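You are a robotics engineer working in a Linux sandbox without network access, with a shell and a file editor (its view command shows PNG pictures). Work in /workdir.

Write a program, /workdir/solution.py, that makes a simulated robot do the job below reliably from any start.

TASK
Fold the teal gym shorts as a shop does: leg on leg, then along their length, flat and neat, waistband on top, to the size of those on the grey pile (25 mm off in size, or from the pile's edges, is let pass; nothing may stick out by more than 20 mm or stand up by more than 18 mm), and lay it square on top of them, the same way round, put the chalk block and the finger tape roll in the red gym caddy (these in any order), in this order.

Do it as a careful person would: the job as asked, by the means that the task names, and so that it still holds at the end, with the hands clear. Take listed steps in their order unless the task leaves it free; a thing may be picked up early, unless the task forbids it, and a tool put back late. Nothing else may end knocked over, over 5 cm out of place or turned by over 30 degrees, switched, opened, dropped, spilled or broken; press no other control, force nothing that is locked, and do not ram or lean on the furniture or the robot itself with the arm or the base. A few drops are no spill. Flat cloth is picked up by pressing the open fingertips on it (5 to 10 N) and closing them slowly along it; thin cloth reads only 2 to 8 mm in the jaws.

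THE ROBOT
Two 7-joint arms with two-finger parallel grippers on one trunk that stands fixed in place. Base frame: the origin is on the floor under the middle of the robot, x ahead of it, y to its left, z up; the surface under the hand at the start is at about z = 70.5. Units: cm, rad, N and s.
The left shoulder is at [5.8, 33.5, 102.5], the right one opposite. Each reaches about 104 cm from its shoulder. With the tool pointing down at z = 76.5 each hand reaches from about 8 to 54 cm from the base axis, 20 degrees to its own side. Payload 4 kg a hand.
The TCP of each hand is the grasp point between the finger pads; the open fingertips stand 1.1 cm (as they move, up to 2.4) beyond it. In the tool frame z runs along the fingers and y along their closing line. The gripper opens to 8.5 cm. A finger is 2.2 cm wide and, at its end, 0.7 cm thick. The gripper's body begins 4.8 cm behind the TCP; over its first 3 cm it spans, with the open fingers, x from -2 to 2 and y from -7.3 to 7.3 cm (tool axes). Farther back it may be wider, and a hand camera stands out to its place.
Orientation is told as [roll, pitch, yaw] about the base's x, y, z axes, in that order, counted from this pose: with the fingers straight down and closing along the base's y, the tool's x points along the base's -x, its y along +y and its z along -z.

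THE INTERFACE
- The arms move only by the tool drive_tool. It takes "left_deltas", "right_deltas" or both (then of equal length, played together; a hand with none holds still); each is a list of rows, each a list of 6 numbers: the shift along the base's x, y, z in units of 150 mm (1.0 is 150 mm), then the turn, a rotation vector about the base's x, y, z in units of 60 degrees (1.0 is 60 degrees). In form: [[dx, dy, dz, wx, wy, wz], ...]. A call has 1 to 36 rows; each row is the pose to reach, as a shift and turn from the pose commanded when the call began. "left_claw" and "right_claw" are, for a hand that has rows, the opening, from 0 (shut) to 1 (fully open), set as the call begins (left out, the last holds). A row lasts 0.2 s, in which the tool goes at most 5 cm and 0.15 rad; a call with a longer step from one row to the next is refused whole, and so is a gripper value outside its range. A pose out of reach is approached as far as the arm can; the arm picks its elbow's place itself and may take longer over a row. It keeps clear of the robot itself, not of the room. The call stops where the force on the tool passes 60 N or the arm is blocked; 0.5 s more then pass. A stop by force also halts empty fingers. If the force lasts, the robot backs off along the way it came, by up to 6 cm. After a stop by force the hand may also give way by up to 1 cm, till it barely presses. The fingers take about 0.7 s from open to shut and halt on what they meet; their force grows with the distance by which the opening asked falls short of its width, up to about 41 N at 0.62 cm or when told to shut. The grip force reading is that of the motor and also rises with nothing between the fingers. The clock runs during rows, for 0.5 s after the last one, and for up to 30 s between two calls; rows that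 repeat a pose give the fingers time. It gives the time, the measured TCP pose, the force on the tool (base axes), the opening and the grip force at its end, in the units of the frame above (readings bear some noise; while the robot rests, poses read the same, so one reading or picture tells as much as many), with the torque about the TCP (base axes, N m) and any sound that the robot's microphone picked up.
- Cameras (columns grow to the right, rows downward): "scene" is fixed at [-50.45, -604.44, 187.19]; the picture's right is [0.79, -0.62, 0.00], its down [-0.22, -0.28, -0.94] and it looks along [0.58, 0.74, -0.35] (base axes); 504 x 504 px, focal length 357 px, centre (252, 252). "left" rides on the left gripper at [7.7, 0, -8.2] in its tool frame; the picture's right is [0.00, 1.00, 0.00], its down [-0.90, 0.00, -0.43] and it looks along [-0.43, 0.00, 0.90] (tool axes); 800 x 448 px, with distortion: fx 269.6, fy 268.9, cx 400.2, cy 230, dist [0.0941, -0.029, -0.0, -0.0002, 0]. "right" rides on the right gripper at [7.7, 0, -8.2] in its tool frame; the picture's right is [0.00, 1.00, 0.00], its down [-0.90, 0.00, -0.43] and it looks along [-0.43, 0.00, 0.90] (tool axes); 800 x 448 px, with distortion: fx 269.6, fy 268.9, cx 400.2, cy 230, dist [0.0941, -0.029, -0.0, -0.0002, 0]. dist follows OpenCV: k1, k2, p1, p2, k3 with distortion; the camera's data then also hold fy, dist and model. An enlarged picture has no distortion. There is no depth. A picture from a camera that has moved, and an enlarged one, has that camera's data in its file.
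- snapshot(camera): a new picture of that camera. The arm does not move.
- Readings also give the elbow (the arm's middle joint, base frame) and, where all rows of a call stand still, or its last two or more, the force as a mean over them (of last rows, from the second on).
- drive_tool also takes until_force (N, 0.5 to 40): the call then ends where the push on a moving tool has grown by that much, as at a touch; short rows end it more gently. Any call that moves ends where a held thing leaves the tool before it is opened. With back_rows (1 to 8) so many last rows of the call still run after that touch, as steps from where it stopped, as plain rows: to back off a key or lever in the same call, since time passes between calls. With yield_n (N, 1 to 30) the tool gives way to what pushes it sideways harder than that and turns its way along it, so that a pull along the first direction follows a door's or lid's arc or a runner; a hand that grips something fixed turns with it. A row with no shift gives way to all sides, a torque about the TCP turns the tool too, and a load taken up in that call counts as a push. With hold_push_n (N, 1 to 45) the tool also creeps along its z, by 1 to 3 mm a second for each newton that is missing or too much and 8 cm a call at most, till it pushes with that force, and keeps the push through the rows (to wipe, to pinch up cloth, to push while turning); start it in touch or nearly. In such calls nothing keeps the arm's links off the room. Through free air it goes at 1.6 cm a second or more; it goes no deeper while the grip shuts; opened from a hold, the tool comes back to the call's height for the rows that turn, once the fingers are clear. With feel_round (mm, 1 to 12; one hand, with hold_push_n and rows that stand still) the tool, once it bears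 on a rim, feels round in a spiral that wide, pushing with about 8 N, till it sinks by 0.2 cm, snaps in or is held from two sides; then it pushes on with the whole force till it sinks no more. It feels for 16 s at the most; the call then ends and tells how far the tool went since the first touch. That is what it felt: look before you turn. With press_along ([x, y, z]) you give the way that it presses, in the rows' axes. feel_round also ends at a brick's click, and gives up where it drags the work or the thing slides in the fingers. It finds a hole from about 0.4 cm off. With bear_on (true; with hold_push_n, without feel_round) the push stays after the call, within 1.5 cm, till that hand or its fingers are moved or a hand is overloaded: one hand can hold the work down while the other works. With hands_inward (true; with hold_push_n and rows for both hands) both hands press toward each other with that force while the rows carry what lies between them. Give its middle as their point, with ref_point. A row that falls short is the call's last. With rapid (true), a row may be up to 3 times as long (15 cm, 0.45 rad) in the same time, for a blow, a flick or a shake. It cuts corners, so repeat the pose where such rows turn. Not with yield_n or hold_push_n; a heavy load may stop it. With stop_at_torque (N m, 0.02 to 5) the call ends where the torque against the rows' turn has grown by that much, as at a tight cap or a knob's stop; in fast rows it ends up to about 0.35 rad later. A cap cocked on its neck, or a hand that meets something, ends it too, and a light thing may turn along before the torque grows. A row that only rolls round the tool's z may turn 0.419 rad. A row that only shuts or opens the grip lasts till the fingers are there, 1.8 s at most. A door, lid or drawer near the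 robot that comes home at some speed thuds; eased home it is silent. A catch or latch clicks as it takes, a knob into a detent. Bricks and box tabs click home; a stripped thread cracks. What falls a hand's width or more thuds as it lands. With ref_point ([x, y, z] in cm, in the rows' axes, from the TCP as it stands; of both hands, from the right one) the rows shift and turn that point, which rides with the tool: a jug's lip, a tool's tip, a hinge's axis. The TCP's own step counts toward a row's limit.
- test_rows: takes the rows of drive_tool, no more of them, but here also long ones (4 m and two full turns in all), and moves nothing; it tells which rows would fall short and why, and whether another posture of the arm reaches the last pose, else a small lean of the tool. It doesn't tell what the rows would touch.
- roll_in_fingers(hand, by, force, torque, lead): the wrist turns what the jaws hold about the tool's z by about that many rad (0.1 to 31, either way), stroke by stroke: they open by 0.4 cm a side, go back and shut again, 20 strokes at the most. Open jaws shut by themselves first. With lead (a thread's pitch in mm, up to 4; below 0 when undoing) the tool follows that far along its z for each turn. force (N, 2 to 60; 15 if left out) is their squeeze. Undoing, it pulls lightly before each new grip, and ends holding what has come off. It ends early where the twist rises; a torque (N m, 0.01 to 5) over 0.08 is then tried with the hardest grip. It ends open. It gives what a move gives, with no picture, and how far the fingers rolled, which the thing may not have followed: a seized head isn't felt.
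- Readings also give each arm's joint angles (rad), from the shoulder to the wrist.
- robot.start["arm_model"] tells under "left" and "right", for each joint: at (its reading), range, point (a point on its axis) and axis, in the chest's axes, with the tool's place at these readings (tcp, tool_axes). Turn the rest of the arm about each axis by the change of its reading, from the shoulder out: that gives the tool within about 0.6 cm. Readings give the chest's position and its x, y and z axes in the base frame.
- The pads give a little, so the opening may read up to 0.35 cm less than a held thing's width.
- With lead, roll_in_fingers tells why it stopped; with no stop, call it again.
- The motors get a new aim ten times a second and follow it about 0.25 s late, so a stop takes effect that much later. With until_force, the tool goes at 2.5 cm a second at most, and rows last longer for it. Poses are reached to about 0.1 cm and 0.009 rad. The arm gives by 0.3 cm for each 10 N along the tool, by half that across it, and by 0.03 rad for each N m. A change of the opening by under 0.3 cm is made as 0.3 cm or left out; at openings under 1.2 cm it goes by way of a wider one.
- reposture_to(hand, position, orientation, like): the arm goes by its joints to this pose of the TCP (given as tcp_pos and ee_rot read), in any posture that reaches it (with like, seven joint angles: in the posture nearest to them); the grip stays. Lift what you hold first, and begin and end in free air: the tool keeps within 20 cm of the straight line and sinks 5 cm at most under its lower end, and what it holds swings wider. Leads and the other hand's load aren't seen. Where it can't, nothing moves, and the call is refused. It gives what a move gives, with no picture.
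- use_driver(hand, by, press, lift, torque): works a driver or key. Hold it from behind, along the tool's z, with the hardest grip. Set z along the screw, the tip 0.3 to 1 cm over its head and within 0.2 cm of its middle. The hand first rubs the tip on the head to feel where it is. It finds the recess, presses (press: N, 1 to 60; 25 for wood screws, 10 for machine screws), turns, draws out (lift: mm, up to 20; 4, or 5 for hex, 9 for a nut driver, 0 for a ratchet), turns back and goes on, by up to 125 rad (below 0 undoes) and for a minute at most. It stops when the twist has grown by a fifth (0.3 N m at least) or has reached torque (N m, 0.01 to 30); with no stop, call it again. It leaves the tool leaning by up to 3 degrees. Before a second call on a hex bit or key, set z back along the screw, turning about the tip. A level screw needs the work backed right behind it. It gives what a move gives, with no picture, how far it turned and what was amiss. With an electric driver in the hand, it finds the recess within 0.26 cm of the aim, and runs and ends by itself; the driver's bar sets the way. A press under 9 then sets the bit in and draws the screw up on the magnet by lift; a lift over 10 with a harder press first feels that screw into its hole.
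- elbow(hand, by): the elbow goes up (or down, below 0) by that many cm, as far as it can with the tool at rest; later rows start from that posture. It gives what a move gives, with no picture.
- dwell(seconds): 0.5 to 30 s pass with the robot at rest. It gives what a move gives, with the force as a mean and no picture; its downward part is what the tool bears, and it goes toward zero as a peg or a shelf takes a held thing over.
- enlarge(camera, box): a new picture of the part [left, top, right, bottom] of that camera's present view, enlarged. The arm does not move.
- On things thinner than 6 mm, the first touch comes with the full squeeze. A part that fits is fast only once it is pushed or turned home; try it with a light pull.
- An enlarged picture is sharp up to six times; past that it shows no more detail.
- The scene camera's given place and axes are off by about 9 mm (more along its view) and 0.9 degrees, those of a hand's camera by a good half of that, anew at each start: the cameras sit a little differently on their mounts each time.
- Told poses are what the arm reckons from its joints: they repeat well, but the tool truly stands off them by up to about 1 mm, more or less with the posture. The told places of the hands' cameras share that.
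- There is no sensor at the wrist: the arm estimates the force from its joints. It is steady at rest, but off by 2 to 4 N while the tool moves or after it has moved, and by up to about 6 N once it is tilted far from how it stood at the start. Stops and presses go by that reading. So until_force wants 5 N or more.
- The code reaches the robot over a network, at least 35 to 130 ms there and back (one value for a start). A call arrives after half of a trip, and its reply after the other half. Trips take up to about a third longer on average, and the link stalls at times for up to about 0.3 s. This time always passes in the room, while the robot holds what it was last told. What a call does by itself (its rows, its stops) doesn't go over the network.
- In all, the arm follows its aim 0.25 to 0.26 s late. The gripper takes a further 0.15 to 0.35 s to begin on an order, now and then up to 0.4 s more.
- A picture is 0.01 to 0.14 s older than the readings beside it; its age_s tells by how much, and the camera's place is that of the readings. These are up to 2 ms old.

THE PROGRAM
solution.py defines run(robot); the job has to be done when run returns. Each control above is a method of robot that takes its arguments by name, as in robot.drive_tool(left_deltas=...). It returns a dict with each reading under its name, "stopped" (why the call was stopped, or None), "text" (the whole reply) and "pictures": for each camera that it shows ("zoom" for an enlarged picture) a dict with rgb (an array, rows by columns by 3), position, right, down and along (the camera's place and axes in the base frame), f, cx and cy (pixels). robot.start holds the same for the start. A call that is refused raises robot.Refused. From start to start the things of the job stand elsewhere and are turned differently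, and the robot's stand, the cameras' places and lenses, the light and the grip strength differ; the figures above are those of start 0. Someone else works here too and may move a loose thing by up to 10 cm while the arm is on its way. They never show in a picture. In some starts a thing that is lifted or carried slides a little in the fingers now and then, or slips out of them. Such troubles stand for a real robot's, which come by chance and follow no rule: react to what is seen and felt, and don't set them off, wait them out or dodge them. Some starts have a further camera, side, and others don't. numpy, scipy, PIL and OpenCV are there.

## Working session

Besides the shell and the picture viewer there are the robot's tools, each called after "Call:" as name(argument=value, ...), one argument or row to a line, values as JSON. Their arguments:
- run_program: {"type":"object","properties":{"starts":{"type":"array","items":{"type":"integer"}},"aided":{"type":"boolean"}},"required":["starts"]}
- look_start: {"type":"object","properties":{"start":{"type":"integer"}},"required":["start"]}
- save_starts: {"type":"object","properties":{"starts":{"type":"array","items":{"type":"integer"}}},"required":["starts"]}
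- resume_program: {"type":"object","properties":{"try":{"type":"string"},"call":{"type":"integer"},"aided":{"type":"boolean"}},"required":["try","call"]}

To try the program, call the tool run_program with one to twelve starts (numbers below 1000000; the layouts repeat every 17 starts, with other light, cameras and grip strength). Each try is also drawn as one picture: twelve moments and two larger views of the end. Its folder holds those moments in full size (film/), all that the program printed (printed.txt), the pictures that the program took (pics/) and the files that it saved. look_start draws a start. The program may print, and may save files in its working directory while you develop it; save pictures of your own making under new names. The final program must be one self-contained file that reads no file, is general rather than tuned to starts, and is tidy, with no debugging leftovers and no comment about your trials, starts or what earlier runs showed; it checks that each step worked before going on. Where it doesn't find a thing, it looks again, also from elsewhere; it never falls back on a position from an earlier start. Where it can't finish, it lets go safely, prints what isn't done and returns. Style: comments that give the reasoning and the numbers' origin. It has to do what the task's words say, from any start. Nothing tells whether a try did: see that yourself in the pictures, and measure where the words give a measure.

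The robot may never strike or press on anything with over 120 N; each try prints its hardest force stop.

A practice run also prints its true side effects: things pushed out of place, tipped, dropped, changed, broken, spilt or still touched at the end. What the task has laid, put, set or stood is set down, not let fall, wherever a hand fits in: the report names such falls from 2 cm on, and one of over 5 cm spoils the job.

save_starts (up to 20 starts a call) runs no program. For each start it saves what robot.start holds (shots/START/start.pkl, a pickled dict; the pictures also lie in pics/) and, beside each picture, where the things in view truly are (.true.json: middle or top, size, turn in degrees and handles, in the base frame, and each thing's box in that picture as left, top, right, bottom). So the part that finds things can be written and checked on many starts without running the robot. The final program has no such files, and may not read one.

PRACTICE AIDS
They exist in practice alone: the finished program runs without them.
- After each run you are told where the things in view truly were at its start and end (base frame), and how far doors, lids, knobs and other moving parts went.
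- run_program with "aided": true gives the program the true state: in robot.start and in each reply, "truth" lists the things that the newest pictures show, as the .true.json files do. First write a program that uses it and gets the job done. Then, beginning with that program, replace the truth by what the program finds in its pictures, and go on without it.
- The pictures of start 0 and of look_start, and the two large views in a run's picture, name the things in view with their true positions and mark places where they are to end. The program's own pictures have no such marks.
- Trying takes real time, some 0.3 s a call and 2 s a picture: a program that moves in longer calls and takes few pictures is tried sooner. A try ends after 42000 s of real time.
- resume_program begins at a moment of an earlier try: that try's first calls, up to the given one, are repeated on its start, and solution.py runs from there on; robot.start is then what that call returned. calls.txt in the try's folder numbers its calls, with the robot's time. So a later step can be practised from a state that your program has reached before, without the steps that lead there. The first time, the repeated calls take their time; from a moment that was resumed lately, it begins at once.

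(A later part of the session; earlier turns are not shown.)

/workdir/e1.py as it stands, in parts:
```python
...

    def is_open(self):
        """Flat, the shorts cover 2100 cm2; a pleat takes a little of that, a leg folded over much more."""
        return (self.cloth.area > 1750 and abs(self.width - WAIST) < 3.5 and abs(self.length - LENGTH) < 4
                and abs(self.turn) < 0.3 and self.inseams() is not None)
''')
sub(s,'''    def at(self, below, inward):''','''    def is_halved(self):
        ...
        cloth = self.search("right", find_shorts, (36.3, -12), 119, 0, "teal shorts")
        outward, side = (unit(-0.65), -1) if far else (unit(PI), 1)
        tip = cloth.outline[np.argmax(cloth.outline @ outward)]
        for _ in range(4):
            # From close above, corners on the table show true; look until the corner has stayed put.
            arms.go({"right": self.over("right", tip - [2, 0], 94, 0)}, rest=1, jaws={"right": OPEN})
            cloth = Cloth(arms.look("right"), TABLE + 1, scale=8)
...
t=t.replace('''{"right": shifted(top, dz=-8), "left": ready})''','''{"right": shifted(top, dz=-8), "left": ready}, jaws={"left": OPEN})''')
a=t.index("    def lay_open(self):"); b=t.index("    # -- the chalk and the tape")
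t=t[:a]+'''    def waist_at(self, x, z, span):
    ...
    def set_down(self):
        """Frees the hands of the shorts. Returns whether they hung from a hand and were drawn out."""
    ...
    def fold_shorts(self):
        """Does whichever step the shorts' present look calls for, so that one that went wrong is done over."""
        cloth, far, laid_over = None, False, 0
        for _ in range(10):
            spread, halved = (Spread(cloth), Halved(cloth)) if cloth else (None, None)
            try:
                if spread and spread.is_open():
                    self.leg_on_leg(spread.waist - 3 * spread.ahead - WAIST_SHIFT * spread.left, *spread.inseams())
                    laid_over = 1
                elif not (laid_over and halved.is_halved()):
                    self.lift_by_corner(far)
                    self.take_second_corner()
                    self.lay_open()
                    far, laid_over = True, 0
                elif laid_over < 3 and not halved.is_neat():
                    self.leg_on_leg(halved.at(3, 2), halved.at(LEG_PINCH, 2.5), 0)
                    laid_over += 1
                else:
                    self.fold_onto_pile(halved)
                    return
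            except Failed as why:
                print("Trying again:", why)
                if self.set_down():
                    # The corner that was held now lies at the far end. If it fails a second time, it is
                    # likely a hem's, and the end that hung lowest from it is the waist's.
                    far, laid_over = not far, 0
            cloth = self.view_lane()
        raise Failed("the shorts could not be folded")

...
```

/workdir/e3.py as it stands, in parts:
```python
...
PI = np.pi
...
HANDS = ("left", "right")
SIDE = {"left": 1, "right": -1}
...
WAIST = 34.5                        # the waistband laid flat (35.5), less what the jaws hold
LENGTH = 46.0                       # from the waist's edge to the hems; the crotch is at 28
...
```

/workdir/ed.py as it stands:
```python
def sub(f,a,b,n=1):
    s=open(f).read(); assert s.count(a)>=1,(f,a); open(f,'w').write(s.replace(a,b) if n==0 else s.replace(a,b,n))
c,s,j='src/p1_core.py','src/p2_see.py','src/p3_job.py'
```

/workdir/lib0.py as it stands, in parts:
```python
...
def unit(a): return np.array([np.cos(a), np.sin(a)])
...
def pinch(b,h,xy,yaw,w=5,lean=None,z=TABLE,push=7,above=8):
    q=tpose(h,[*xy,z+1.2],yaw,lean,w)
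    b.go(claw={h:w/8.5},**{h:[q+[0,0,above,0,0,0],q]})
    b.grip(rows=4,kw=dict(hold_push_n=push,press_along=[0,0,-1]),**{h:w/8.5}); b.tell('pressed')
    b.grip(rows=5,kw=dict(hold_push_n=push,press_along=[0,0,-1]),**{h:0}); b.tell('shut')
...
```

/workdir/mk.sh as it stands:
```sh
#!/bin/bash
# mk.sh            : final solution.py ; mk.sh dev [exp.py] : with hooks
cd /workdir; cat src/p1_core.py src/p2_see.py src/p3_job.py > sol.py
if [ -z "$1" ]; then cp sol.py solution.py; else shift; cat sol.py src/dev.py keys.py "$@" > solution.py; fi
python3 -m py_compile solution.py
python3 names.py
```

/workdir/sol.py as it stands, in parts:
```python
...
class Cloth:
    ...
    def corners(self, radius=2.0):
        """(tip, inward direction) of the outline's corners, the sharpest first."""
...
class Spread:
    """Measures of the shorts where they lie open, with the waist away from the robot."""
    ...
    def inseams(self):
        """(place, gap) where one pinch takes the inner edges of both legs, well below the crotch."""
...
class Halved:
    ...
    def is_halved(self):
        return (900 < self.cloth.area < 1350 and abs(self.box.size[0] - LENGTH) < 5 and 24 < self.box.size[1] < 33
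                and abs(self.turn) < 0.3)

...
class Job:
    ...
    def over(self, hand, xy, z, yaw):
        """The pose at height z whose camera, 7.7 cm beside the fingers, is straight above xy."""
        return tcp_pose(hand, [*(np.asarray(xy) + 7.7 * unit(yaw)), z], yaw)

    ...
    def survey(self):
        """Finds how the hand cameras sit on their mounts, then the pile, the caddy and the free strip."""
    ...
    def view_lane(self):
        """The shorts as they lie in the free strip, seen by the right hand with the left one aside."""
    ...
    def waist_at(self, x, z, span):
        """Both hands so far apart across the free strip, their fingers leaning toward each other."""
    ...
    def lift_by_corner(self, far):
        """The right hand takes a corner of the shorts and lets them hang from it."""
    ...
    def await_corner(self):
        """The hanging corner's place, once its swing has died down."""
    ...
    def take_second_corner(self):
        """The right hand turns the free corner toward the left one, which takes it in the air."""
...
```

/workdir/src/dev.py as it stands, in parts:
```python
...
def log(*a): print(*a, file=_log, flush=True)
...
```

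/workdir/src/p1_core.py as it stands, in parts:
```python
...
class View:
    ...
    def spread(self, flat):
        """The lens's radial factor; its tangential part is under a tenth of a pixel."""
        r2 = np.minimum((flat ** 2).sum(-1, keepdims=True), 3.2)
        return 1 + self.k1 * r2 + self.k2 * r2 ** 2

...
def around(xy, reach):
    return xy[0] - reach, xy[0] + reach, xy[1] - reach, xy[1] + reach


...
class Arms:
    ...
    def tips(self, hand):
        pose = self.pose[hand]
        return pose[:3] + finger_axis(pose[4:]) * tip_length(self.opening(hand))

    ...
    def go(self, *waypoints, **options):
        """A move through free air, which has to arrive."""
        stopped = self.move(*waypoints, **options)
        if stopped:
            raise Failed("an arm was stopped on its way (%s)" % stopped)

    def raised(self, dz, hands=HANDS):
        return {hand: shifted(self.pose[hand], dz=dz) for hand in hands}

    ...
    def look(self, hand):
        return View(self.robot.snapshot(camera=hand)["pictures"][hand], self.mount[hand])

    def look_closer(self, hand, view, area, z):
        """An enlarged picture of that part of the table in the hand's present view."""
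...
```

```bash
cd /workdir && ls runs/*/pics -d 2>/dev/null | head; ls runs/018_start28; for s in 1 2 3 5 7 30; do echo "--- $s"; grep -E "^(VAR|AWAIT|SPREAD|HALVED|PACKET|BUMPS|LOST|real)|STOP|!!" runs/019_start$s/log.txt | grep -v "pat:" | cut -c1-210; grep ^PAT runs/019_start$s/log.txt | awk '{printf "%s ", $NF} END {print ""}'; done
```

```text
calls.txt
film.png
log.txt
printed.txt
solution.py
--- 1
VAR 1 a
SPREAD False w 3.4 l 44.0 a 853 turn -0.30 
AWAIT az 67 r 8.8 (true 44 7.7) face 69 err [-2.1  2.7 -0.1] abs [47.6, -10.7, 95.7] [42.04258417770905, -16.029111842029472, 128.99624261283813]
58 drive draw_taut:728<lay_open:853 t=102 L[ 35.8 3.1 122.3] w0.30 g21 F[ 2 -4 -1] q[ 0.5 0.2 -0.2 1.1 -0.1 1.7 0.8] R[ 35.9 -29.4 122.4] w0.30 g44 F[ 0 2 -2] q[-0.3 0. -0.2 1.3 -0.2 1.9 1.6] STOP stopped in ro
SPREAD True w 35.2 l 45.9 a 1980 turn 0.01 (array([ 40.6 , -12.69]), 2.0)
71 drive draw_taut:728<leg_on_leg:881 t=137 L[ 39.6 -20.6 101.5] w0.44 g13 F[ 3 -3 0] q[ 0.5 0.6 -0.5 1.4 -0.2 0.8 -0.8] R[ 71.9 -22. 101.6] w0.55 g29 F[ 0 0 -3] q[ 0. 0.9 -0.5 0.7 0.4 1.5 2.8] STOP stopped in 
SPREAD False w 15.8 l 46.4 a 1105 turn -0.04 
HALVED True True [47.19 29.93] 1105 turn -0.06
PACKET near/right [-14.45 -14.91] far/left [13.53 14.68] size [27.99 29.59] pile [27.79 30.12] top 77.9
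BUMPS [(np.float64(0.8), [-3.0, 11.0]), (np.float64(0.6), [3.0, 6.0]), (np.float64(0.6), [1.0, -7.0]), (np.float64(0.4), [-2.0, -8.0])] top 76.9
PACKET near/right [-14.45 -15.15] far/left [13.53 15.01] size [27.98 30.16] pile [27.79 30.12] top 76.9
155 drive put:1075<stow:1120 t=269 L[61.7 17.3 73.8] w5.00 g45 F[ 0 -2 2] q[ 0.1 1. -0.4 1.3 0.4 0.9 1. ] STOP stopped in row 13 (left hand): the force on the tool changed by as muc
175 drive put:1075<stow:1120 t=294 L[62. 25. 73.8] w4.96 g44 F[ 1 -2 1] q[-0. 1. -0.3 1.4 0.4 0.8 1.2] STOP stopped in row 14 (left hand): the force on the tool changed by as muc
real 4903
77.9 77.9 77.5 77.6 77.5 77.5 77.5 76.9 76.9 
--- 2
VAR 2 b
AWAIT az 80 r 11.4 (true 61 10.6) face 69 err [-3.1  2.  -0.4] abs [47.2, -2.5, 96.9] [42.01874163316171, -11.700563117234807, 129.03268886844162]
32 drive draw_taut:728<lay_open:853 t=48 L[ 36. 4.6 122.3] w0.27 g10 F[ 1 -2 0] q[ 0.6 0.2 -0. 1.1 -0.2 1.7 0.9] R[ 36. -28.6 122.4] w0.27 g44 F[ 0 2 -1] q[-0.3 0. -0.3 1.3 -0.2 1.8 1.6] STOP stopped in row 6 (
SPREAD True w 35.3 l 44.8 a 1792 turn 0.07 (array([ 40.04, -13.16]), 2.2)
45 drive draw_taut:728<leg_on_leg:881 t=81 L[ 38.9 -19.5 101.9] w0.44 g7 F[ 3 2 -1] q[ 0.6 0.5 -0.4 1.5 -0.3 0.8 -0.7] R[ 71.7 -21. 101.6] w0.65 g35 F[ 0 0 -1] q[ 0. 0.9 -0.5 0.7 0.4 1.5 2.8] STOP stopped in ro
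SPREAD False w 15.4 l 45.6 a 1086 turn -0.03 
HALVED True False [46.9  29.32] 1086 turn -0.04
PACKET near/right [-14.59 -15.12] far/left [13.61 14.84] size [28.2  29.96] pile [27.39 30.28] top 78.4
BUMPS [(np.float64(1.0), [-4.0, -9.0]), (np.float64(1.0), [-7.0, -10.0]), (np.float64(0.6), [-11.0, 10.0]), (np.float64(0.6), [4.0, -5.0])] top 76.9
PACKET near/right [-14.7  -15.09] far/left [13.37 14.86] size [28.06 29.95] pile [27.39 30.28] top 76.9
129 drive put:1075<stow:1120 t=209 L[66.5 18.1 74.5] w5.00 g44 F[0 0 2] q[ 0.1 1.1 -0.2 1.1 0.3 1. 1.2] STOP stopped in row 14 (left hand): the force on the tool changed by as muc
149 drive put:1075<stow:1120 t=232 L[66.5 25.6 73.9] w4.96 g43 F[ 1 -1 2] q[ 0. 1. -0.2 1.2 0.3 0.9 1.3] STOP stopped in row 14 (left hand): the force on the tool changed by as muc
real 4169
77.9 77.9 77.4 77.3 77.3 77.3 77.3 77.2 76.9 
--- 3
VAR 3 c
AWAIT az 77 r 11.1 (true 62 10.1) face 69 err [-2.2  1.9 -0.3] abs [46.7, 5.9, 96.6] [41.97882018342354, -2.9967044604595863, 128.93268438133634]
32 drive draw_taut:728<lay_open:853 t=45 L[ 36. 17.1 122.3] w0.29 g44 F[ 1 -2 -2] q[ 0.1 0. -0.2 1.3 -0.2 1.8 1.2] R[ 36. -15.7 122.5] w0.23 g45 F[ 1 1 -1] q[ 0.7 0. 0.4 1.3 -0.2 1.8 1.2] STOP stopped in row 5 
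SPREAD True w 35.8 l 46.1 a 1979 turn 0.05 (array([40.43,  0.25]), 1.8)
59 drive draw_taut:728<leg_on_leg:881 t=95 L[ 39.5 -6.8 101.6] w0.43 g11 F[ 4 -1 -1] q[ 0. 0.4 -0.8 1.7 -0.2 0.7 -0.6] R[ 71.4 -8.5 101.5] w0.64 g26 F[-1 -1 -1] q[ 0.4 0.8 0. 0.8 -0. 1.3 2.8] STOP stopped in ro
SPREAD False w 16.8 l 46.2 a 1133 turn 0.01 
HALVED True True [47.47 29.15] 1133 turn 0.00
PACKET near/right [-14.23 -14.14] far/left [13.38 14.95] size [27.62 29.09] pile [27.67 30.45] top 78.3
PACKET near/right [-14.3  -15.75] far/left [13.75 14.57] size [28.06 30.32] pile [27.67 30.45] top 78.5
BUMPS [(np.float64(0.8), [-8.0, -10.0]), (np.float64(0.8), [-12.0, 8.0]), (np.float64(0.6), [4.0, 9.0]), (np.float64(0.4), [4.0, 6.0])] top 77.2
PACKET near/right [-14.53 -15.63] far/left [13.51 14.7 ] size [28.04 30.33] pile [27.67 30.45] top 77.2
154 drive put:1073<stow:1120 t=235 L[64.7 51.2 79.8] w1.19 g2 F[2 1 0] q[-0.5 1. -0.5 1.1 0.4 1.1 2.1] STOP stopped in row 1 (left hand): the held thing left the tool; the comman
170 drive put:1075<stow:1120 t=255 L[63.1 32.7 73.8] w4.99 g44 F[1 1 1] q[-0.2 1. -0.3 1.4 0.3 0.8 1.3] STOP stopped in row 14 (left hand): the force on the tool changed by as muc
190 drive put:1075<stow:1120 t=278 L[63. 40.1 73.8] w4.96 g45 F[1 1 0] q[-0.3 1. -0.3 1.4 0.3 0.8 1.5] STOP stopped in row 14 (left hand): the force on the tool changed by as muc
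real 4724
77.9 78.0 77.4 77.4 77.4 77.3 77.3 77.2 77.2 
--- 5
VAR 5 d
AWAIT az 71 r 11.0 (true 59 10.5) face 69 err [-1.8  1.5 -0.1] abs [47.3, 6.0, 96.4] [41.975112536008396, -3.0166009282344257, 128.96697698685315]
32 drive draw_taut:728<lay_open:853 t=48 L[ 36. 11.8 122.2] w0.35 g4 F[1 0 0] q[ 0.4 0.1 -0. 1.2 -0.2 1.7 1.1] R[ 36. -22.5 122.4] w0.27 g34 F[ 0 2 -1] q[ 0.2 -0. 0.1 1.3 -0.2 1.8 1.4] STOP stopped in row 7 (le
SPREAD True w 36.0 l 45.6 a 2042 turn 0.04 (array([40.25, -6.46]), 2.8000000000000003)
45 drive draw_taut:728<leg_on_leg:881 t=80 L[ 39.2 -12.7 101.6] w0.35 g34 F[4 0 2] q[ 0.4 0.4 -0.5 1.6 -0.3 0.7 -0.6] R[ 71.5 -14.4 101.6] w0.70 g26 F[-2 -1 -1] q[ 0.2 0.8 -0.2 0.7 0.2 1.4 2.8] STOP stopped in 
SPREAD False w 16.8 l 45.8 a 1115 turn -0.06 
HALVED True True [47.17 28.96] 1115 turn -0.04
PACKET near/right [-14.12 -13.99] far/left [13.76 14.97] size [27.88 28.96] pile [27.76 30.61] top 79.6
PACKET near/right [-14.61 -15.32] far/left [14.11 14.69] size [28.72 30.  ] pile [27.76 30.61] top 79.6
PACKET near/right [-14.93 -16.36] far/left [14.49 14.67] size [29.42 31.03] pile [27.76 30.61] top 79.0
BUMPS [(np.float64(1.2), [-10.0, -12.0]), (np.float64(1.2), [-0.0, -7.0]), (np.float64(1.0), [-3.0, -10.0]), (np.float64(0.6), [-10.0, -9.0])] top 77.6
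BUMPS [(np.float64(1.0), [-13.0, 8.0]), (np.float64(0.8), [-3.0, -10.0]), (np.float64(0.6), [4.0, -6.0]), (np.float64(0.4), [-8.0, 10.0])] top 77.3
PACKET near/right [-15.02 -15.96] far/left [14.48 15.21] size [29.5  31.17] pile [27.76 30.61] top 77.3
194 drive put:1075<stow:1120 t=307 L[67.8 27.6 73.8] w4.99 g34 F[1 1 2] q[-0. 1.1 -0.2 1.1 0.2 1. 1.4] STOP stopped in row 14 (left hand): the force on the tool changed by as muc
214 drive put:1075<stow:1120 t=331 L[68.1 35. 73.8] w4.99 g34 F[0 2 3] q[-0.1 1.1 -0.2 1.1 0.2 1. 1.5] STOP stopped in row 14 (left hand): the force on the tool changed by as muc
real 5469
77.9 78.0 77.6 77.6 77.6 77.6 77.6 77.6 77.6 77.3 77.3 
--- 7
VAR 7 b
AWAIT az 77 r 11.9 (true 61 11.6) face 69 err [-2.9  1.5 -0.2] abs [47.6, 7.2, 96.8] [41.95118303482264, -2.9508660411897205, 128.9461522481081]
32 drive draw_taut:728<lay_open:853 t=49 L[ 36. 13.4 122.3] w0.37 g5 F[ 3 -3 -1] q[-0.5 0.2 -1.2 1.2 -0. 1.7 0.9] R[ 36. -19.1 122.4] w0.28 g37 F[ 2 3 -2] q[ 0. 0. -0.2 1.3 -0.2 1.8 1.3] STOP stopped in row 5 (
SPREAD True w 35.6 l 45.9 a 1991 turn 0.03 (array([43.81, -2.59]), 3.0)
46 drive draw_taut:728<leg_on_leg:881 t=86 L[ 43.1 -10.3 101.6] w0.37 g36 F[ 5 -2 -2] q[ 0.4 0.5 -0.4 1.6 -0.4 0.8 -0.5] R[ 74.6 -12.1 101.4] w0.48 g36 F[-3 0 -1] q[ 0.1 0.8 -0.5 0.8 0.4 1.2 2.7] STOP stopped i
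SPREAD False w 16.6 l 46.2 a 1106 turn -0.01 
HALVED True False [47.43 28.47] 1106 turn -0.02
PACKET near/right [-14.25 -13.62] far/left [13.12 15.  ] size [27.38 28.62] pile [27.4 30.2] top 78.6
PACKET near/right [-14.5  -15.25] far/left [13.25 14.5 ] size [27.75 29.75] pile [27.4 30.2] top 78.6
BUMPS [(np.float64(1.0), [-6.0, 3.0]), (np.float64(0.8), [-6.0, 8.0]), (np.float64(0.6), [-2.0, -3.0]), (np.float64(0.6), [-10.0, 9.0])] top 77.5
PACKET near/right [-14.38 -15.38] far/left [13.12 14.75] size [27.5  30.12] pile [27.4 30.2] top 77.5
152 drive put:1075<stow:1120 t=251 L[72.3 27.4 73.8] w4.99 g37 F[ 1 -1 0] q[ 0. 1.2 -0.1 0.9 0.1 1.1 1.4] STOP stopped in row 14 (left hand): the force on the tool changed by as muc
171 drive put:1073<stow:1120 t=274 L[72.5 42.5 79.9] w1.24 g3 F[ 2 -1 0] q[-0.2 1.1 -0.2 0.9 0.2 1.1 1.7] STOP stopped in row 5 (left hand): the held thing left the tool; the comman
187 drive put:1075<stow:1120 t=298 L[72.7 35.1 73.7] w4.99 g37 F[ 0 -2 1] q[-0.2 1.2 -0.4 0.9 0.5 1.1 1.4] STOP stopped in row 14 (left hand): the force on the tool changed by as muc
real 4733
77.9 77.7 77.6 77.6 77.6 77.6 77.6 77.5 77.5 
--- 30
VAR 6 None
AWAIT az 77 r 11.0 (true 62 10.4) face 69 err [-2.4  1.5 -0.1] abs [46.8, -2.6, 96.4] [41.91949148340691, -11.804701999039764, 128.96385948083412]
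32 drive draw_taut:728<lay_open:853 t=46 L[ 36. 2.1 122.3] w0.28 g37 F[ 1 -3 -2] q[ 0.5 0.2 -0.2 1.1 -0.1 1.7 0.8] R[ 36. -30.6 122.6] w0.28 g36 F[ 1 5 -1] q[-0.4 0. -0.2 1.3 -0.2 1.9 1.6] STOP stopped in row 5
SPREAD True w 35.6 l 45.7 a 1906 turn 0.04 (array([ 40.79, -13.66]), 2.8000000000000003)
45 drive draw_taut:728<leg_on_leg:881 t=80 L[ 39.6 -21.7 101.4] w0.47 g5 F[ 3 -1 -2] q[ 0.6 0.6 -0.4 1.4 -0.2 0.8 -0.8] R[ 72.4 -23.2 101.6] w0.78 g28 F[-1 1 -2] q[-0. 0.9 -0.5 0.7 0.4 1.5 2.8] STOP stopped in 
SPREAD False w 15.4 l 47.2 a 1134 turn 0.00 
HALVED True True [48.53 29.24] 1134 turn -0.01
PACKET near/right [-14.34 -13.75] far/left [13.28 14.98] size [27.62 28.73] pile [27.67 30.57] top 78.2
PACKET near/right [-14.33 -15.53] far/left [13.66 14.55] size [27.99 30.09] pile [27.67 30.57] top 78.6
BUMPS [(np.float64(1.0), [-8.0, 10.0]), (np.float64(0.8), [-8.0, -10.0]), (np.float64(0.6), [-0.0, -4.0]), (np.float64(0.6), [-11.0, 9.0])] top 77.7
PACKET near/right [-14.61 -15.51] far/left [13.44 14.7 ] size [28.05 30.21] pile [27.67 30.57] top 77.7
142 drive put:1075<stow:1120 t=228 L[68. 17.3 73.8] w4.99 g37 F[1 1 1] q[ 0.1 1.1 -0.4 1. 0.4 1. 1.1] STOP stopped in row 14 (left hand): the force on the tool changed by as muc
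162 drive put:1075<stow:1120 t=251 L[67.8 24.8 73.9] w4.99 g36 F[0 0 0] q[-0. 1.1 -0.3 1.1 0.4 1. 1.2] STOP stopped in row 14 (left hand): the force on the tool changed by as muc
real 4602
78.6 78.6 77.8 77.7 77.7 77.7 77.7 77.7 77.7 
```

```bash
cd /workdir && for s in 4 6 29; do echo "--- $s"; awk '/set_down True/{f=1} f' runs/019_start$s/log.txt | head -22 | sed 's/ q\[[^]]*\]//g' | cut -c1-200; done; echo; awk '/== view_lane/{f=1} f' runs/019_start3/log.txt | head -16 | sed 's/ q\[[^]]*\]//g' | cut -c1-200
```

```text
--- 4
  >> set_down True
29 drive view_lane:677<fold_shorts:946 t=46 L[75.9 9.4 84.6] w4.03 g0 F[-1 -1 0] R[ 76.1 -20.7 84.4] w3.96 g0 F[0 2 1]
30 drive view_lane:678<fold_shorts:946 t=49 L[ 40.2 51.8 110. ] w4.03 g0 F[0 1 0] R[ 52. -11.7 119.2] w3.96 g0 F[0 4 2]
31 drive view_lane:679<fold_shorts:946 t=50 L[ 40.3 51.8 110. ] w8.51 g0 F[0 0 0] R[ 52. -11.7 119.1] w8.51 g0 F[0 3 2]
32 snaps-r view_lane:682<fold_shorts:946
  >> view_lane Cloth([ 48.94 -19.47] area 852 cut False)
== view_lane [[31.2,-23.2,72.2],[45.9,1.9,71.7],[44.2,-13.3,71.0],[74.6,-19.3,71.2]] [56.0,-15.4,72.1] 0.37 76.2 [[45.5,2.0,73.0],[30.8,-21.8,72.0],[41.8,-35.3,73.6],[77.0,-19.9,72.5]]
SPREAD False w 2.5 l 43.0 a 852 turn -0.32 
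33 drive search:638<find_corner:775 t=54 R[ 44. -11.9 119. ] w8.51 g0 F[0 1 2]
34 snaps-r search:639<find_corner:775
35 drive find_corner:780<lift_by_corner:797 t=57 R[ 80.5 -21.7 93.9] w8.51 g0 F[0 1 1]
36 snaps-r find_corner:781<lift_by_corner:797
37 drive find_corner:780<lift_by_corner:797 t=58 R[ 82.9 -19.7 94. ] w8.51 g0 F[-1 1 1]
38 snaps-r find_corner:781<lift_by_corner:797
== lift_by_corner [[31.2,-23.2,72.2],[45.9,1.9,71.7],[44.2,-13.3,71.0],[74.6,-19.3,71.2]] [56.0,-15.4,72.1] 0.37 76.2 [[45.5,2.0,73.0],[30.8,-21.8,72.0],[41.8,-35.3,73.6],[77.0,-19.9,72.5]]
39 drive set_down:756<fold_shorts:941 t=60 L[ 40.3 51.8 110. ] w4.03 g0 F[0 1 1] R[ 82.8 -19.7 94. ] w4.03 g0 F[-1 1 1]
  >> set_down False
40 drive view_lane:678<fold_shorts:946 t=64 L[ 40.2 51.8 109.9] w4.03 g0 F[-1 0 1] R[ 52. -11.7 119.1] w4.03 g0 F[-2 1 1]
41 drive view_lane:679<fold_shorts:946 t=66 L[ 40.2 51.8 110. ] w8.51 g0 F[-1 0 1] R[ 52. -11.7 119.1] w8.51 g0 F[-2 1 1]
42 snaps-r view_lane:682<fold_shorts:946
  >> view_lane Cloth([ 48.96 -19.47] area 852 cut False)
== view_lane [[31.2,-23.2,72.2],[45.9,1.9,71.7],[44.2,-13.3,71.0],[74.6,-19.3,71.2]] [56.0,-15.4,72.1] 0.37 76.2 [[45.5,2.0,73.0],[30.8,-21.8,72.0],[41.8,-35.3,73.6],[77.0,-19.9,72.5]]
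--- 6
  >> set_down True
38 drive view_lane:677<fold_shorts:946 t=61 L[73.6 6.9 84.5] w4.05 g0 F[ 0 0 -1] R[ 73.9 -23. 84.5] w3.95 g0 F[-1 -1 -2]
39 drive view_lane:678<fold_shorts:946 t=64 L[ 34.3 47.1 110.1] w4.05 g0 F[1 0 0] R[ 52.1 -14. 119.1] w3.95 g0 F[ 1 0 -1]
40 drive view_lane:679<fold_shorts:946 t=66 L[ 34.3 47.1 110. ] w8.51 g0 F[0 0 1] R[ 52.1 -14. 119. ] w8.47 g0 F[ 1 -1 0]
41 snaps-r view_lane:682<fold_shorts:946
  >> view_lane Cloth([ 48.63 -21.77] area 803 cut False)
== view_lane [[28.9,-23.6,71.7],[38.3,-22.2,70.6],[44.6,-5.3,70.6],[73.1,-21.7,71.4]] [57.1,-11.1,70.9] 0.35 76.4 [[47.7,-5.1,71.0],[28.5,-20.7,71.4],[32.8,-36.4,71.4],[74.6,-23.6,72.8]]
SPREAD False w 1.3 l 44.8 a 803 turn -0.32 
42 drive search:638<find_corner:775 t=70 R[ 43.9 -11.9 119. ] w8.51 g0 F[ 0 -2 -1]
43 snaps-r search:639<find_corner:775
44 drive find_corner:780<lift_by_corner:797 t=73 R[ 79.5 -23.7 94. ] w8.51 g0 F[ 0 0 -2]
45 snaps-r find_corner:781<lift_by_corner:797
46 drive find_corner:780<lift_by_corner:797 t=74 R[ 80.9 -22.1 93.9] w8.47 g0 F[ 0 -1 -2]
47 snaps-r find_corner:781<lift_by_corner:797
48 drive find_corner:780<lift_by_corner:797 t=76 R[ 80.2 -23.8 94.1] w8.51 g0 F[ 0 -1 -1]
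49 snaps-r find_corner:781<lift_by_corner:797
50 drive find_corner:780<lift_by_corner:797 t=77 R[ 80. -24.2 94. ] w8.51 g0 F[ 0 -1 -1]
51 snaps-r find_corner:781<lift_by_corner:797
== lift_by_corner [[28.9,-23.6,71.7],[38.3,-22.2,70.6],[44.6,-5.3,70.6],[73.1,-21.7,71.4]] [57.1,-11.1,70.9] 0.35 76.4 [[47.7,-5.1,71.0],[28.5,-20.7,71.4],[32.8,-36.4,71.4],[74.6,-23.6,72.8]]
52 drive set_down:756<fold_shorts:941 t=78 L[ 34.3 47.1 110. ] w4.05 g0 F[0 0 0] R[ 80. -24.2 94. ] w4.01 g0 F[ 0 -1 -1]
  >> set_down False
53 drive view_lane:678<fold_shorts:946 t=82 L[ 34.3 47.1 110. ] w4.05 g0 F[ 0 -1 0] R[ 52. -14. 119.] w4.01 g0 F[ 0 0 -2]
--- 29
  >> set_down True
51 drive view_lane:677<fold_shorts:946 t=64 L[73.7 9.9 84.4] w4.05 g0 F[-1 0 0] R[ 73.9 -20.1 84.5] w3.96 g0 F[ 1 0 -1]
52 drive view_lane:678<fold_shorts:946 t=68 L[ 34.3 53.9 110. ] w4.05 g0 F[-2 -1 0] R[ 52. -11. 119.] w3.96 g0 F[ 0 0 -1]
53 drive view_lane:679<fold_shorts:946 t=70 L[ 34.4 53.9 110. ] w8.51 g0 F[-2 -1 0] R[ 52. -11. 119.] w8.51 g0 F[ 0 0 -1]
54 snaps-r view_lane:682<fold_shorts:946
  >> view_lane Cloth([ 46.19 -19.08] area 816 cut False)
== view_lane [[30.1,-26.3,73.1],[41.8,1.8,70.7],[40.9,-13.0,71.8],[72.6,-19.0,71.1]] [53.8,-15.3,71.9] 0.36 76.7 [[40.9,2.6,71.3],[29.5,-25.0,72.8],[36.5,-36.1,71.0],[75.0,-19.0,72.3]]
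SPREAD False w 2.7 l 43.6 a 816 turn -0.23 
55 drive search:638<find_corner:775 t=73 R[ 44. -12. 119.] w8.51 g0 F[0 0 0]
56 snaps-r search:639<find_corner:775
57 drive find_corner:780<lift_by_corner:797 t=76 R[ 78.3 -21.8 94. ] w8.51 g0 F[ 3 1 -1]
58 snaps-r find_corner:781<lift_by_corner:797
59 drive find_corner:780<lift_by_corner:797 t=78 R[ 80.7 -19. 94. ] w8.51 g0 F[2 1 0]
60 snaps-r find_corner:781<lift_by_corner:797
61 drive find_corner:780<lift_by_corner:797 t=79 R[ 79.5 -21.9 94. ] w8.51 g0 F[ 1 0 -1]
62 snaps-r find_corner:781<lift_by_corner:797
63 drive find_corner:780<lift_by_corner:797 t=80 R[ 80.6 -19. 94. ] w8.51 g0 F[ 1 1 -1]
64 snaps-r find_corner:781<lift_by_corner:797
== lift_by_corner [[30.1,-26.3,73.1],[41.8,1.8,70.7],[40.9,-13.0,71.8],[72.6,-19.0,71.1]] [53.8,-15.3,71.9] 0.36 76.7 [[40.9,2.6,71.3],[29.5,-25.0,72.8],[36.5,-36.1,71.0],[75.0,-19.0,72.3]]
65 drive set_down:756<fold_shorts:941 t=82 L[ 34.4 53.9 110. ] w4.00 g0 F[-2 -1 0] R[ 80.6 -19. 94. ] w4.00 g0 F[0 1 0]
  >> set_down False
66 drive view_lane:678<fold_shorts:946 t=86 L[ 34.3 53.9 110. ] w4.00 g0 F[-1 -1 1] R[ 52. -11.1 119. ] w4.00 g0 F[ 0 -1 -2]

== view_lane [[29.7,-22.5,71.7],[30.9,20.0,70.6],[75.0,17.6,70.9],[74.5,-14.5,72.3]] [75.0,4.3,71.0] 0.85 74.0 [[74.2,20.0,72.0],[29.7,22.6,70.6],[29.2,-23.1,72.7],[75.6,-16.8,72.1]]
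39 drive search:638<find_corner:775 t=62 R[ 44. -12. 119.] w8.47 g0 F[ 1 0 -1]
40 snaps-r search:639<find_corner:775
41 drive find_corner:780<lift_by_corner:797 t=65 R[ 80.9 -16. 94. ] w8.47 g0 F[0 0 0]
42 snaps-r find_corner:781<lift_by_corner:797
43 drive find_corner:780<lift_by_corner:797 t=66 R[ 82.4 -15.7 94. ] w8.47 g0 F[ 0 -1 0]
44 snaps-r find_corner:781<lift_by_corner:797
45 drive find_corner:780<lift_by_corner:797 t=67 R[ 81.6 -16.5 94. ] w8.47 g0 F[ 1 -1 0]
46 snaps-r find_corner:781<lift_by_corner:797
47 drive find_corner:780<lift_by_corner:797 t=69 R[ 82.3 -15.9 94. ] w8.47 g0 F[ 1 -1 1]
48 snaps-r find_corner:781<lift_by_corner:797
== lift_by_corner [[29.7,-22.5,71.7],[30.9,20.0,70.6],[75.0,17.6,70.9],[74.5,-14.5,72.3]] [75.0,4.3,71.0] 0.85 74.0 [[74.2,20.0,72.0],[29.7,22.6,70.6],[29.2,-23.1,72.7],[75.6,-16.8,72.1]]
49 drive set_down:756<fold_shorts:941 t=70 L[ 34.3 55.6 110. ] w4.00 g0 F[1 0 0] R[ 82.3 -15.9 94. ] w4.00 g0 F[ 1 -1 1]
  >> set_down False
50 drive view_lane:678<fold_shorts:946 t=74 L[ 34.3 55.7 110. ] w4.00 g0 F[1 0 0] R[ 52. -5.4 119. ] w4.00 g0 F[ 1 -1 -1]
51 drive view_lane:679<fold_shorts:946 t=76 L[ 34.3 55.7 110. ] w8.53 g0 F[1 0 0] R[ 52. -5.4 119. ] w8.53 g0 F[ 1 -1 -1]
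```

```bash
cd /workdir && grep -h "^AWAIT" runs/01[5-9]_*/log.txt | cut -c1-70 | awk '{print}' | head -80; cat runs/019_start29/calls.txt | sed -n 20,32p | cut -c1-150
```

```text
AWAIT az 66 r 11.8 (true 48 11.1) face 69 err [-2.6  2.5  0.3] abs [49
AWAIT az 70 r 10.8 (true 53 10.5) face 68 err [-2.7  1.8  0.2] abs [48
AWAIT az 66 r 10.7 (true 51 10.5) face 69 err [-2.2  1.7  0.1] abs [48
AWAIT az 69 r 11.3 (true 54 10.6) face 69 err [-2.3  2.  -0.2] abs [48
AWAIT az 73 r 11.5 (true 54 10.5) face 69 err [-2.9  2.5 -0.3] abs [48
AWAIT az 66 r 11.2 (true 51 10.5) face 68 err [-2.1  2.1  0. ] abs [48
AWAIT az 63 r 10.8 (true 50 10.5) face 68 err [-2.   1.6  0.1] abs [48
AWAIT az 63 r 11.9 (true 49 11.3) face 69 err [-2.   2.1  0.3] abs [49
AWAIT az 70 r 10.8 (true 53 9.9) face 69 err [-2.2  2.2 -0. ] abs [47.
AWAIT az 74 r 11.6 (true 58 10.4) face 68 err [-2.2  2.3 -0.1] abs [47
AWAIT az 68 r 10.8 (true 54 10.6) face 69 err [-2.1  1.5  0.3] abs [48
AWAIT az 79 r 10.6 (true 62 9.4) face 69 err [-2.4  2.1 -0.1] abs [46.
AWAIT az 83 r 11.9 (true 66 11.4) face 69 err [-3.2  1.3 -0.4] abs [46
AWAIT az 74 r 10.1 (true 61 10.6) face 68 err [-2.3  0.5 -0.6] abs [47
AWAIT az 63 r 11.0 (true 47 10.3) face 69 err [-2.1  2.3  0.1] abs [49
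AWAIT az 78 r 11.9 (true 61 11.0) face 69 err [-2.9  2.  -0.4] abs [47
AWAIT az 67 r 10.2 (true 51 9.9) face 68 err [-2.2  1.7  0.2] abs [48.
AWAIT az 64 r 11.0 (true 53 11.0) face 69 err [-1.8  1.   0.1] abs [48
AWAIT az 75 r 10.9 (true 56 10.3) face 69 err [-3.   2.  -0.2] abs [47
AWAIT az 56 r 11.1 (true 41 10.1) face 69 err [-1.4  2.6  0.1] abs [49
AWAIT az 83 r 11.3 (true 66 10.4) face 99 err [-2.8  1.8  0.1] abs [46
AWAIT az 81 r 11.3 (true 62 10.7) face 69 err [-3.1  1.7 -0.3] abs [46
AWAIT az 79 r 11.0 (true 62 10.4) face 69 err [-2.8  1.7 -0.2] abs [47
AWAIT az 77 r 11.7 (true 63 11.4) face 69 err [-2.6  1.2 -0.1] abs [47
AWAIT az 76 r 10.9 (true 59 10.5) face 69 err [-2.7  1.5 -0.2] abs [47
AWAIT az 64 r 10.8 (true 49 10.3) face 69 err [-2.   2.   0.2] abs [48
AWAIT az 84 r 11.1 (true 67 10.6) face 68 err [-2.9  1.2 -0.2] abs [46
AWAIT az 71 r 11.3 (true 54 10.5) face 69 err [-2.5  2.2 -0.1] abs [48
AWAIT az 67 r 8.8 (true 44 7.7) face 69 err [-2.1  2.7 -0.1] abs [47.6
AWAIT az 79 r 11.5 (true 59 10.6) face 69 err [-3.2  2.1 -0.3] abs [47
AWAIT az 67 r 9.6 (true -98 5.7) face 69 err [  4.5  14.5 -12.5] abs [
AWAIT az 62 r 10.9 (true 44 10.3) face 69 err [-2.2  2.4  0.3] abs [49
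AWAIT az 131 r 8.8 (true -128 7.5) face 69 err [-1.2 12.5 -3.9] abs [3
AWAIT az 6 r 7.6 (true -150 8.0) face 24 err [14.4  4.8 -4.1] abs [35.
AWAIT az 168 r 10.1 (true -117 7.1) face 104 err [-6.7  8.4 -3.3] abs 
AWAIT az 13 r 7.7 (true -138 7.9) face 22 err [13.3  7.1 -3.8] abs [36
AWAIT az 161 r 9.3 (true -112 7.1) face 94 err [-6.2  9.6 -3.5] abs [3
AWAIT az 8 r 7.6 (true -138 8.4) face 19 err [13.7  6.7 -2.3] abs [35.
AWAIT az 129 r 7.3 (true -4 6.5) face 69 err [-11.    6.1  -0.4] abs [
AWAIT az -3 r 6.7 (true -27 6.3) face 26 err [ 1.1  2.5 -0.5] abs [47.
AWAIT az 159 r 8.1 (true 21 6.5) face 99 err [-13.6   0.6  -0.3] abs [
AWAIT az 1 r 6.7 (true -20 6.3) face 26 err [ 0.8  2.3 -0.4] abs [47.9
AWAIT az 164 r 7.8 (true 31 6.6) face 103 err [-13.1  -1.2  -0.3] abs 
AWAIT az 6 r 6.8 (true -14 6.3) face 26 err [ 0.7  2.3 -0.3] abs [48.1
AWAIT az 129 r 11.7 (true -11 9.9) face 69 err [-17.   11.1 -11.4] abs
AWAIT az 77 r 11.7 (true -67 9.9) face 26 err [ -1.3  20.4 -11.1] abs 
AWAIT az 78 r 11.6 (true -66 9.8) face 26 err [ -1.5  20.3 -11.1] abs 
AWAIT az 78 r 11.7 (true -66 9.8) face 26 err [ -1.6  20.4 -11.1] abs 
AWAIT az 78 r 11.6 (true -66 9.8) face 26 err [ -1.5  20.3 -11.1] abs 
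AWAIT az 78 r 11.7 (true -66 9.8) face 26 err [ -1.5  20.3 -11.1] abs 
AWAIT az 80 r 11.4 (true 61 10.6) face 69 err [-3.1  2.  -0.4] abs [47
AWAIT az 55 r 8.0 (true 63 10.5) face 69 err [-0.1 -2.8 -1.3] abs [46.
AWAIT az 77 r 11.1 (true 62 10.1) face 69 err [-2.2  1.9 -0.3] abs [46
AWAIT az 77 r 11.0 (true 62 10.4) face 69 err [-2.4  1.5 -0.1] abs [46
AWAIT az 71 r 11.0 (true 59 10.5) face 69 err [-1.8  1.5 -0.1] abs [47
AWAIT az 72 r 10.9 (true 51 9.5) face 69 err [-2.7  3.  -0.3] abs [48.
AWAIT az 77 r 11.9 (true 61 11.6) face 69 err [-2.9  1.5 -0.2] abs [47
AWAIT az 80 r 10.8 (true 64 10.3) face 69 err [-2.6  1.3 -0.4] abs [46
AWAIT az 13 r 11.5 (true -155 8.3) face 69 err [18.7  6.  18.1] abs [3
AWAIT az 43 r 10.8 (true -117 8.8) face 104 err [11.8 15.3 17.7] abs [
AWAIT az 43 r 10.8 (true -116 8.9) face 105 err [11.7 15.4 17.6] abs [
AWAIT az 44 r 10.8 (true -116 8.8) face 105 err [11.6 15.3 17.7] abs [
AWAIT az 44 r 10.9 (true -116 9.1) face 106 err [11.8 15.7 17.6] abs [
AWAIT az 45 r 10.9 (true -115 8.8) face 106 err [11.4 15.7 17.7] abs [
AWAIT az 130 r 9.6 (true 93 1.8) face 69 err [ -6.    5.5 -32.5] abs [
AWAIT az 90 r 9.8 (true 50 2.2) face 25 err [ -1.5   8.2 -32.5] abs [4
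20 26.4 s drive_tool
21 28.0 s drive_tool
22 32.2 s drive_tool
23 34.3 s drive_tool
24 34.4 s snapshot
25 35.5 s dwell
26 35.6 s snapshot
27 36.7 s dwell
28 36.8 s snapshot
29 39.0 s drive_tool
30 39.1 s snapshot
31 40.2 s dwell
32 40.3 s snapshot
```

```bash
cd /workdir && cp -r src src_v5 && python3 - <<'E'
from ed import *
sub(j,'''        outward, side = (unit(-0.65), -1) if far else (unit(PI), 1)
''','''        # Far out the hand has to lean, and only a camera that faces sideways still sees what is under it.
        outward, side, yaw = (unit(-0.65), -1, -PI / 2) if far else (unit(PI), 1, 0)
''')
sub(j,'''self.over("right", tip - [2, 0], 94, 0)}''','''self.over("right", tip - 2 * unit(yaw), 94, yaw)}''')
sub(j,'''    def lay_open(self):''','''    def take_waist(self, spread):
        """Both hands take the waist where it lies, each just inside its corner."""
        arms = self.arms
        spots = {hand: spread.corners[hand] - 2.2 * spread.ahead - 1.7 * SIDE[hand] * spread.left for hand in HANDS}
        above = self.waist_at(spread.waist[0] - 5, 90, WAIST)
        arms.go(above)
        # A lean about the closing line would keep both fingertips down, but out there the arms need the other.
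        self.pinch({hand: (spots[hand], above[hand][3] + spread.turn, 5, None) for hand in HANDS})
        arms.go(arms.raised(10), step=3)

    def lay_open(self):''')
sub(j,'''                elif not (laid_over and halved.is_halved()):
''','''                elif spread and spread.shows_waist():
                    self.take_waist(spread)
                    self.lay_open()
                    laid_over = 0
                elif not (laid_over and halved.is_halved()):
''')
sub(s,'''    def is_open(self):
        """Flat, the shorts cover 2100 cm2; a pleat takes a little of that, a leg folded over much more."""
        return (self.cloth.area > 1750 and abs(self.width - WAIST) < 3.5 and abs(self.length - LENGTH) < 4
                and abs(self.turn) < 0.3 and self.inseams() is not None)
''','''    def shows_waist(self):
        return abs(self.width - WAIST) < 3.5 and abs(self.turn) < 0.3

    def is_open(self):
        """Flat, the shorts cover 2100 cm2; a pleat takes a little of that, a leg folded over a quarter."""
        return (self.shows_waist() and self.cloth.area > 1650 and abs(self.length - LENGTH) < 4
                and self.inseams() is not None)
''')
E
cat > x9.py <<'E'

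def dev_main(robot):
    job=Job(robot); arms=job.arms
    job.survey()
    for far in (False,True):
        job.lift_by_corner(far)
        try: job.await_corner()
        except Failed as e: log('FAIL',e)
        v=arms.look('right'); arms.look_closer('right',v,around(arms.tips('right')[:2]+[3,8],14),97); arms.look('left')
        if not far: job.set_down(); job.view_lane()
    job.take_second_corner(); job.lay_open()
    sp=Spread(job.view_lane()); sp.is_open()
    if sp.shows_waist():
        job.take_waist(sp); job.lay_open()
        sp=Spread(job.view_lane()); sp.is_open()
E
./mk.sh dev x9.py
```

```text
(no output)
```

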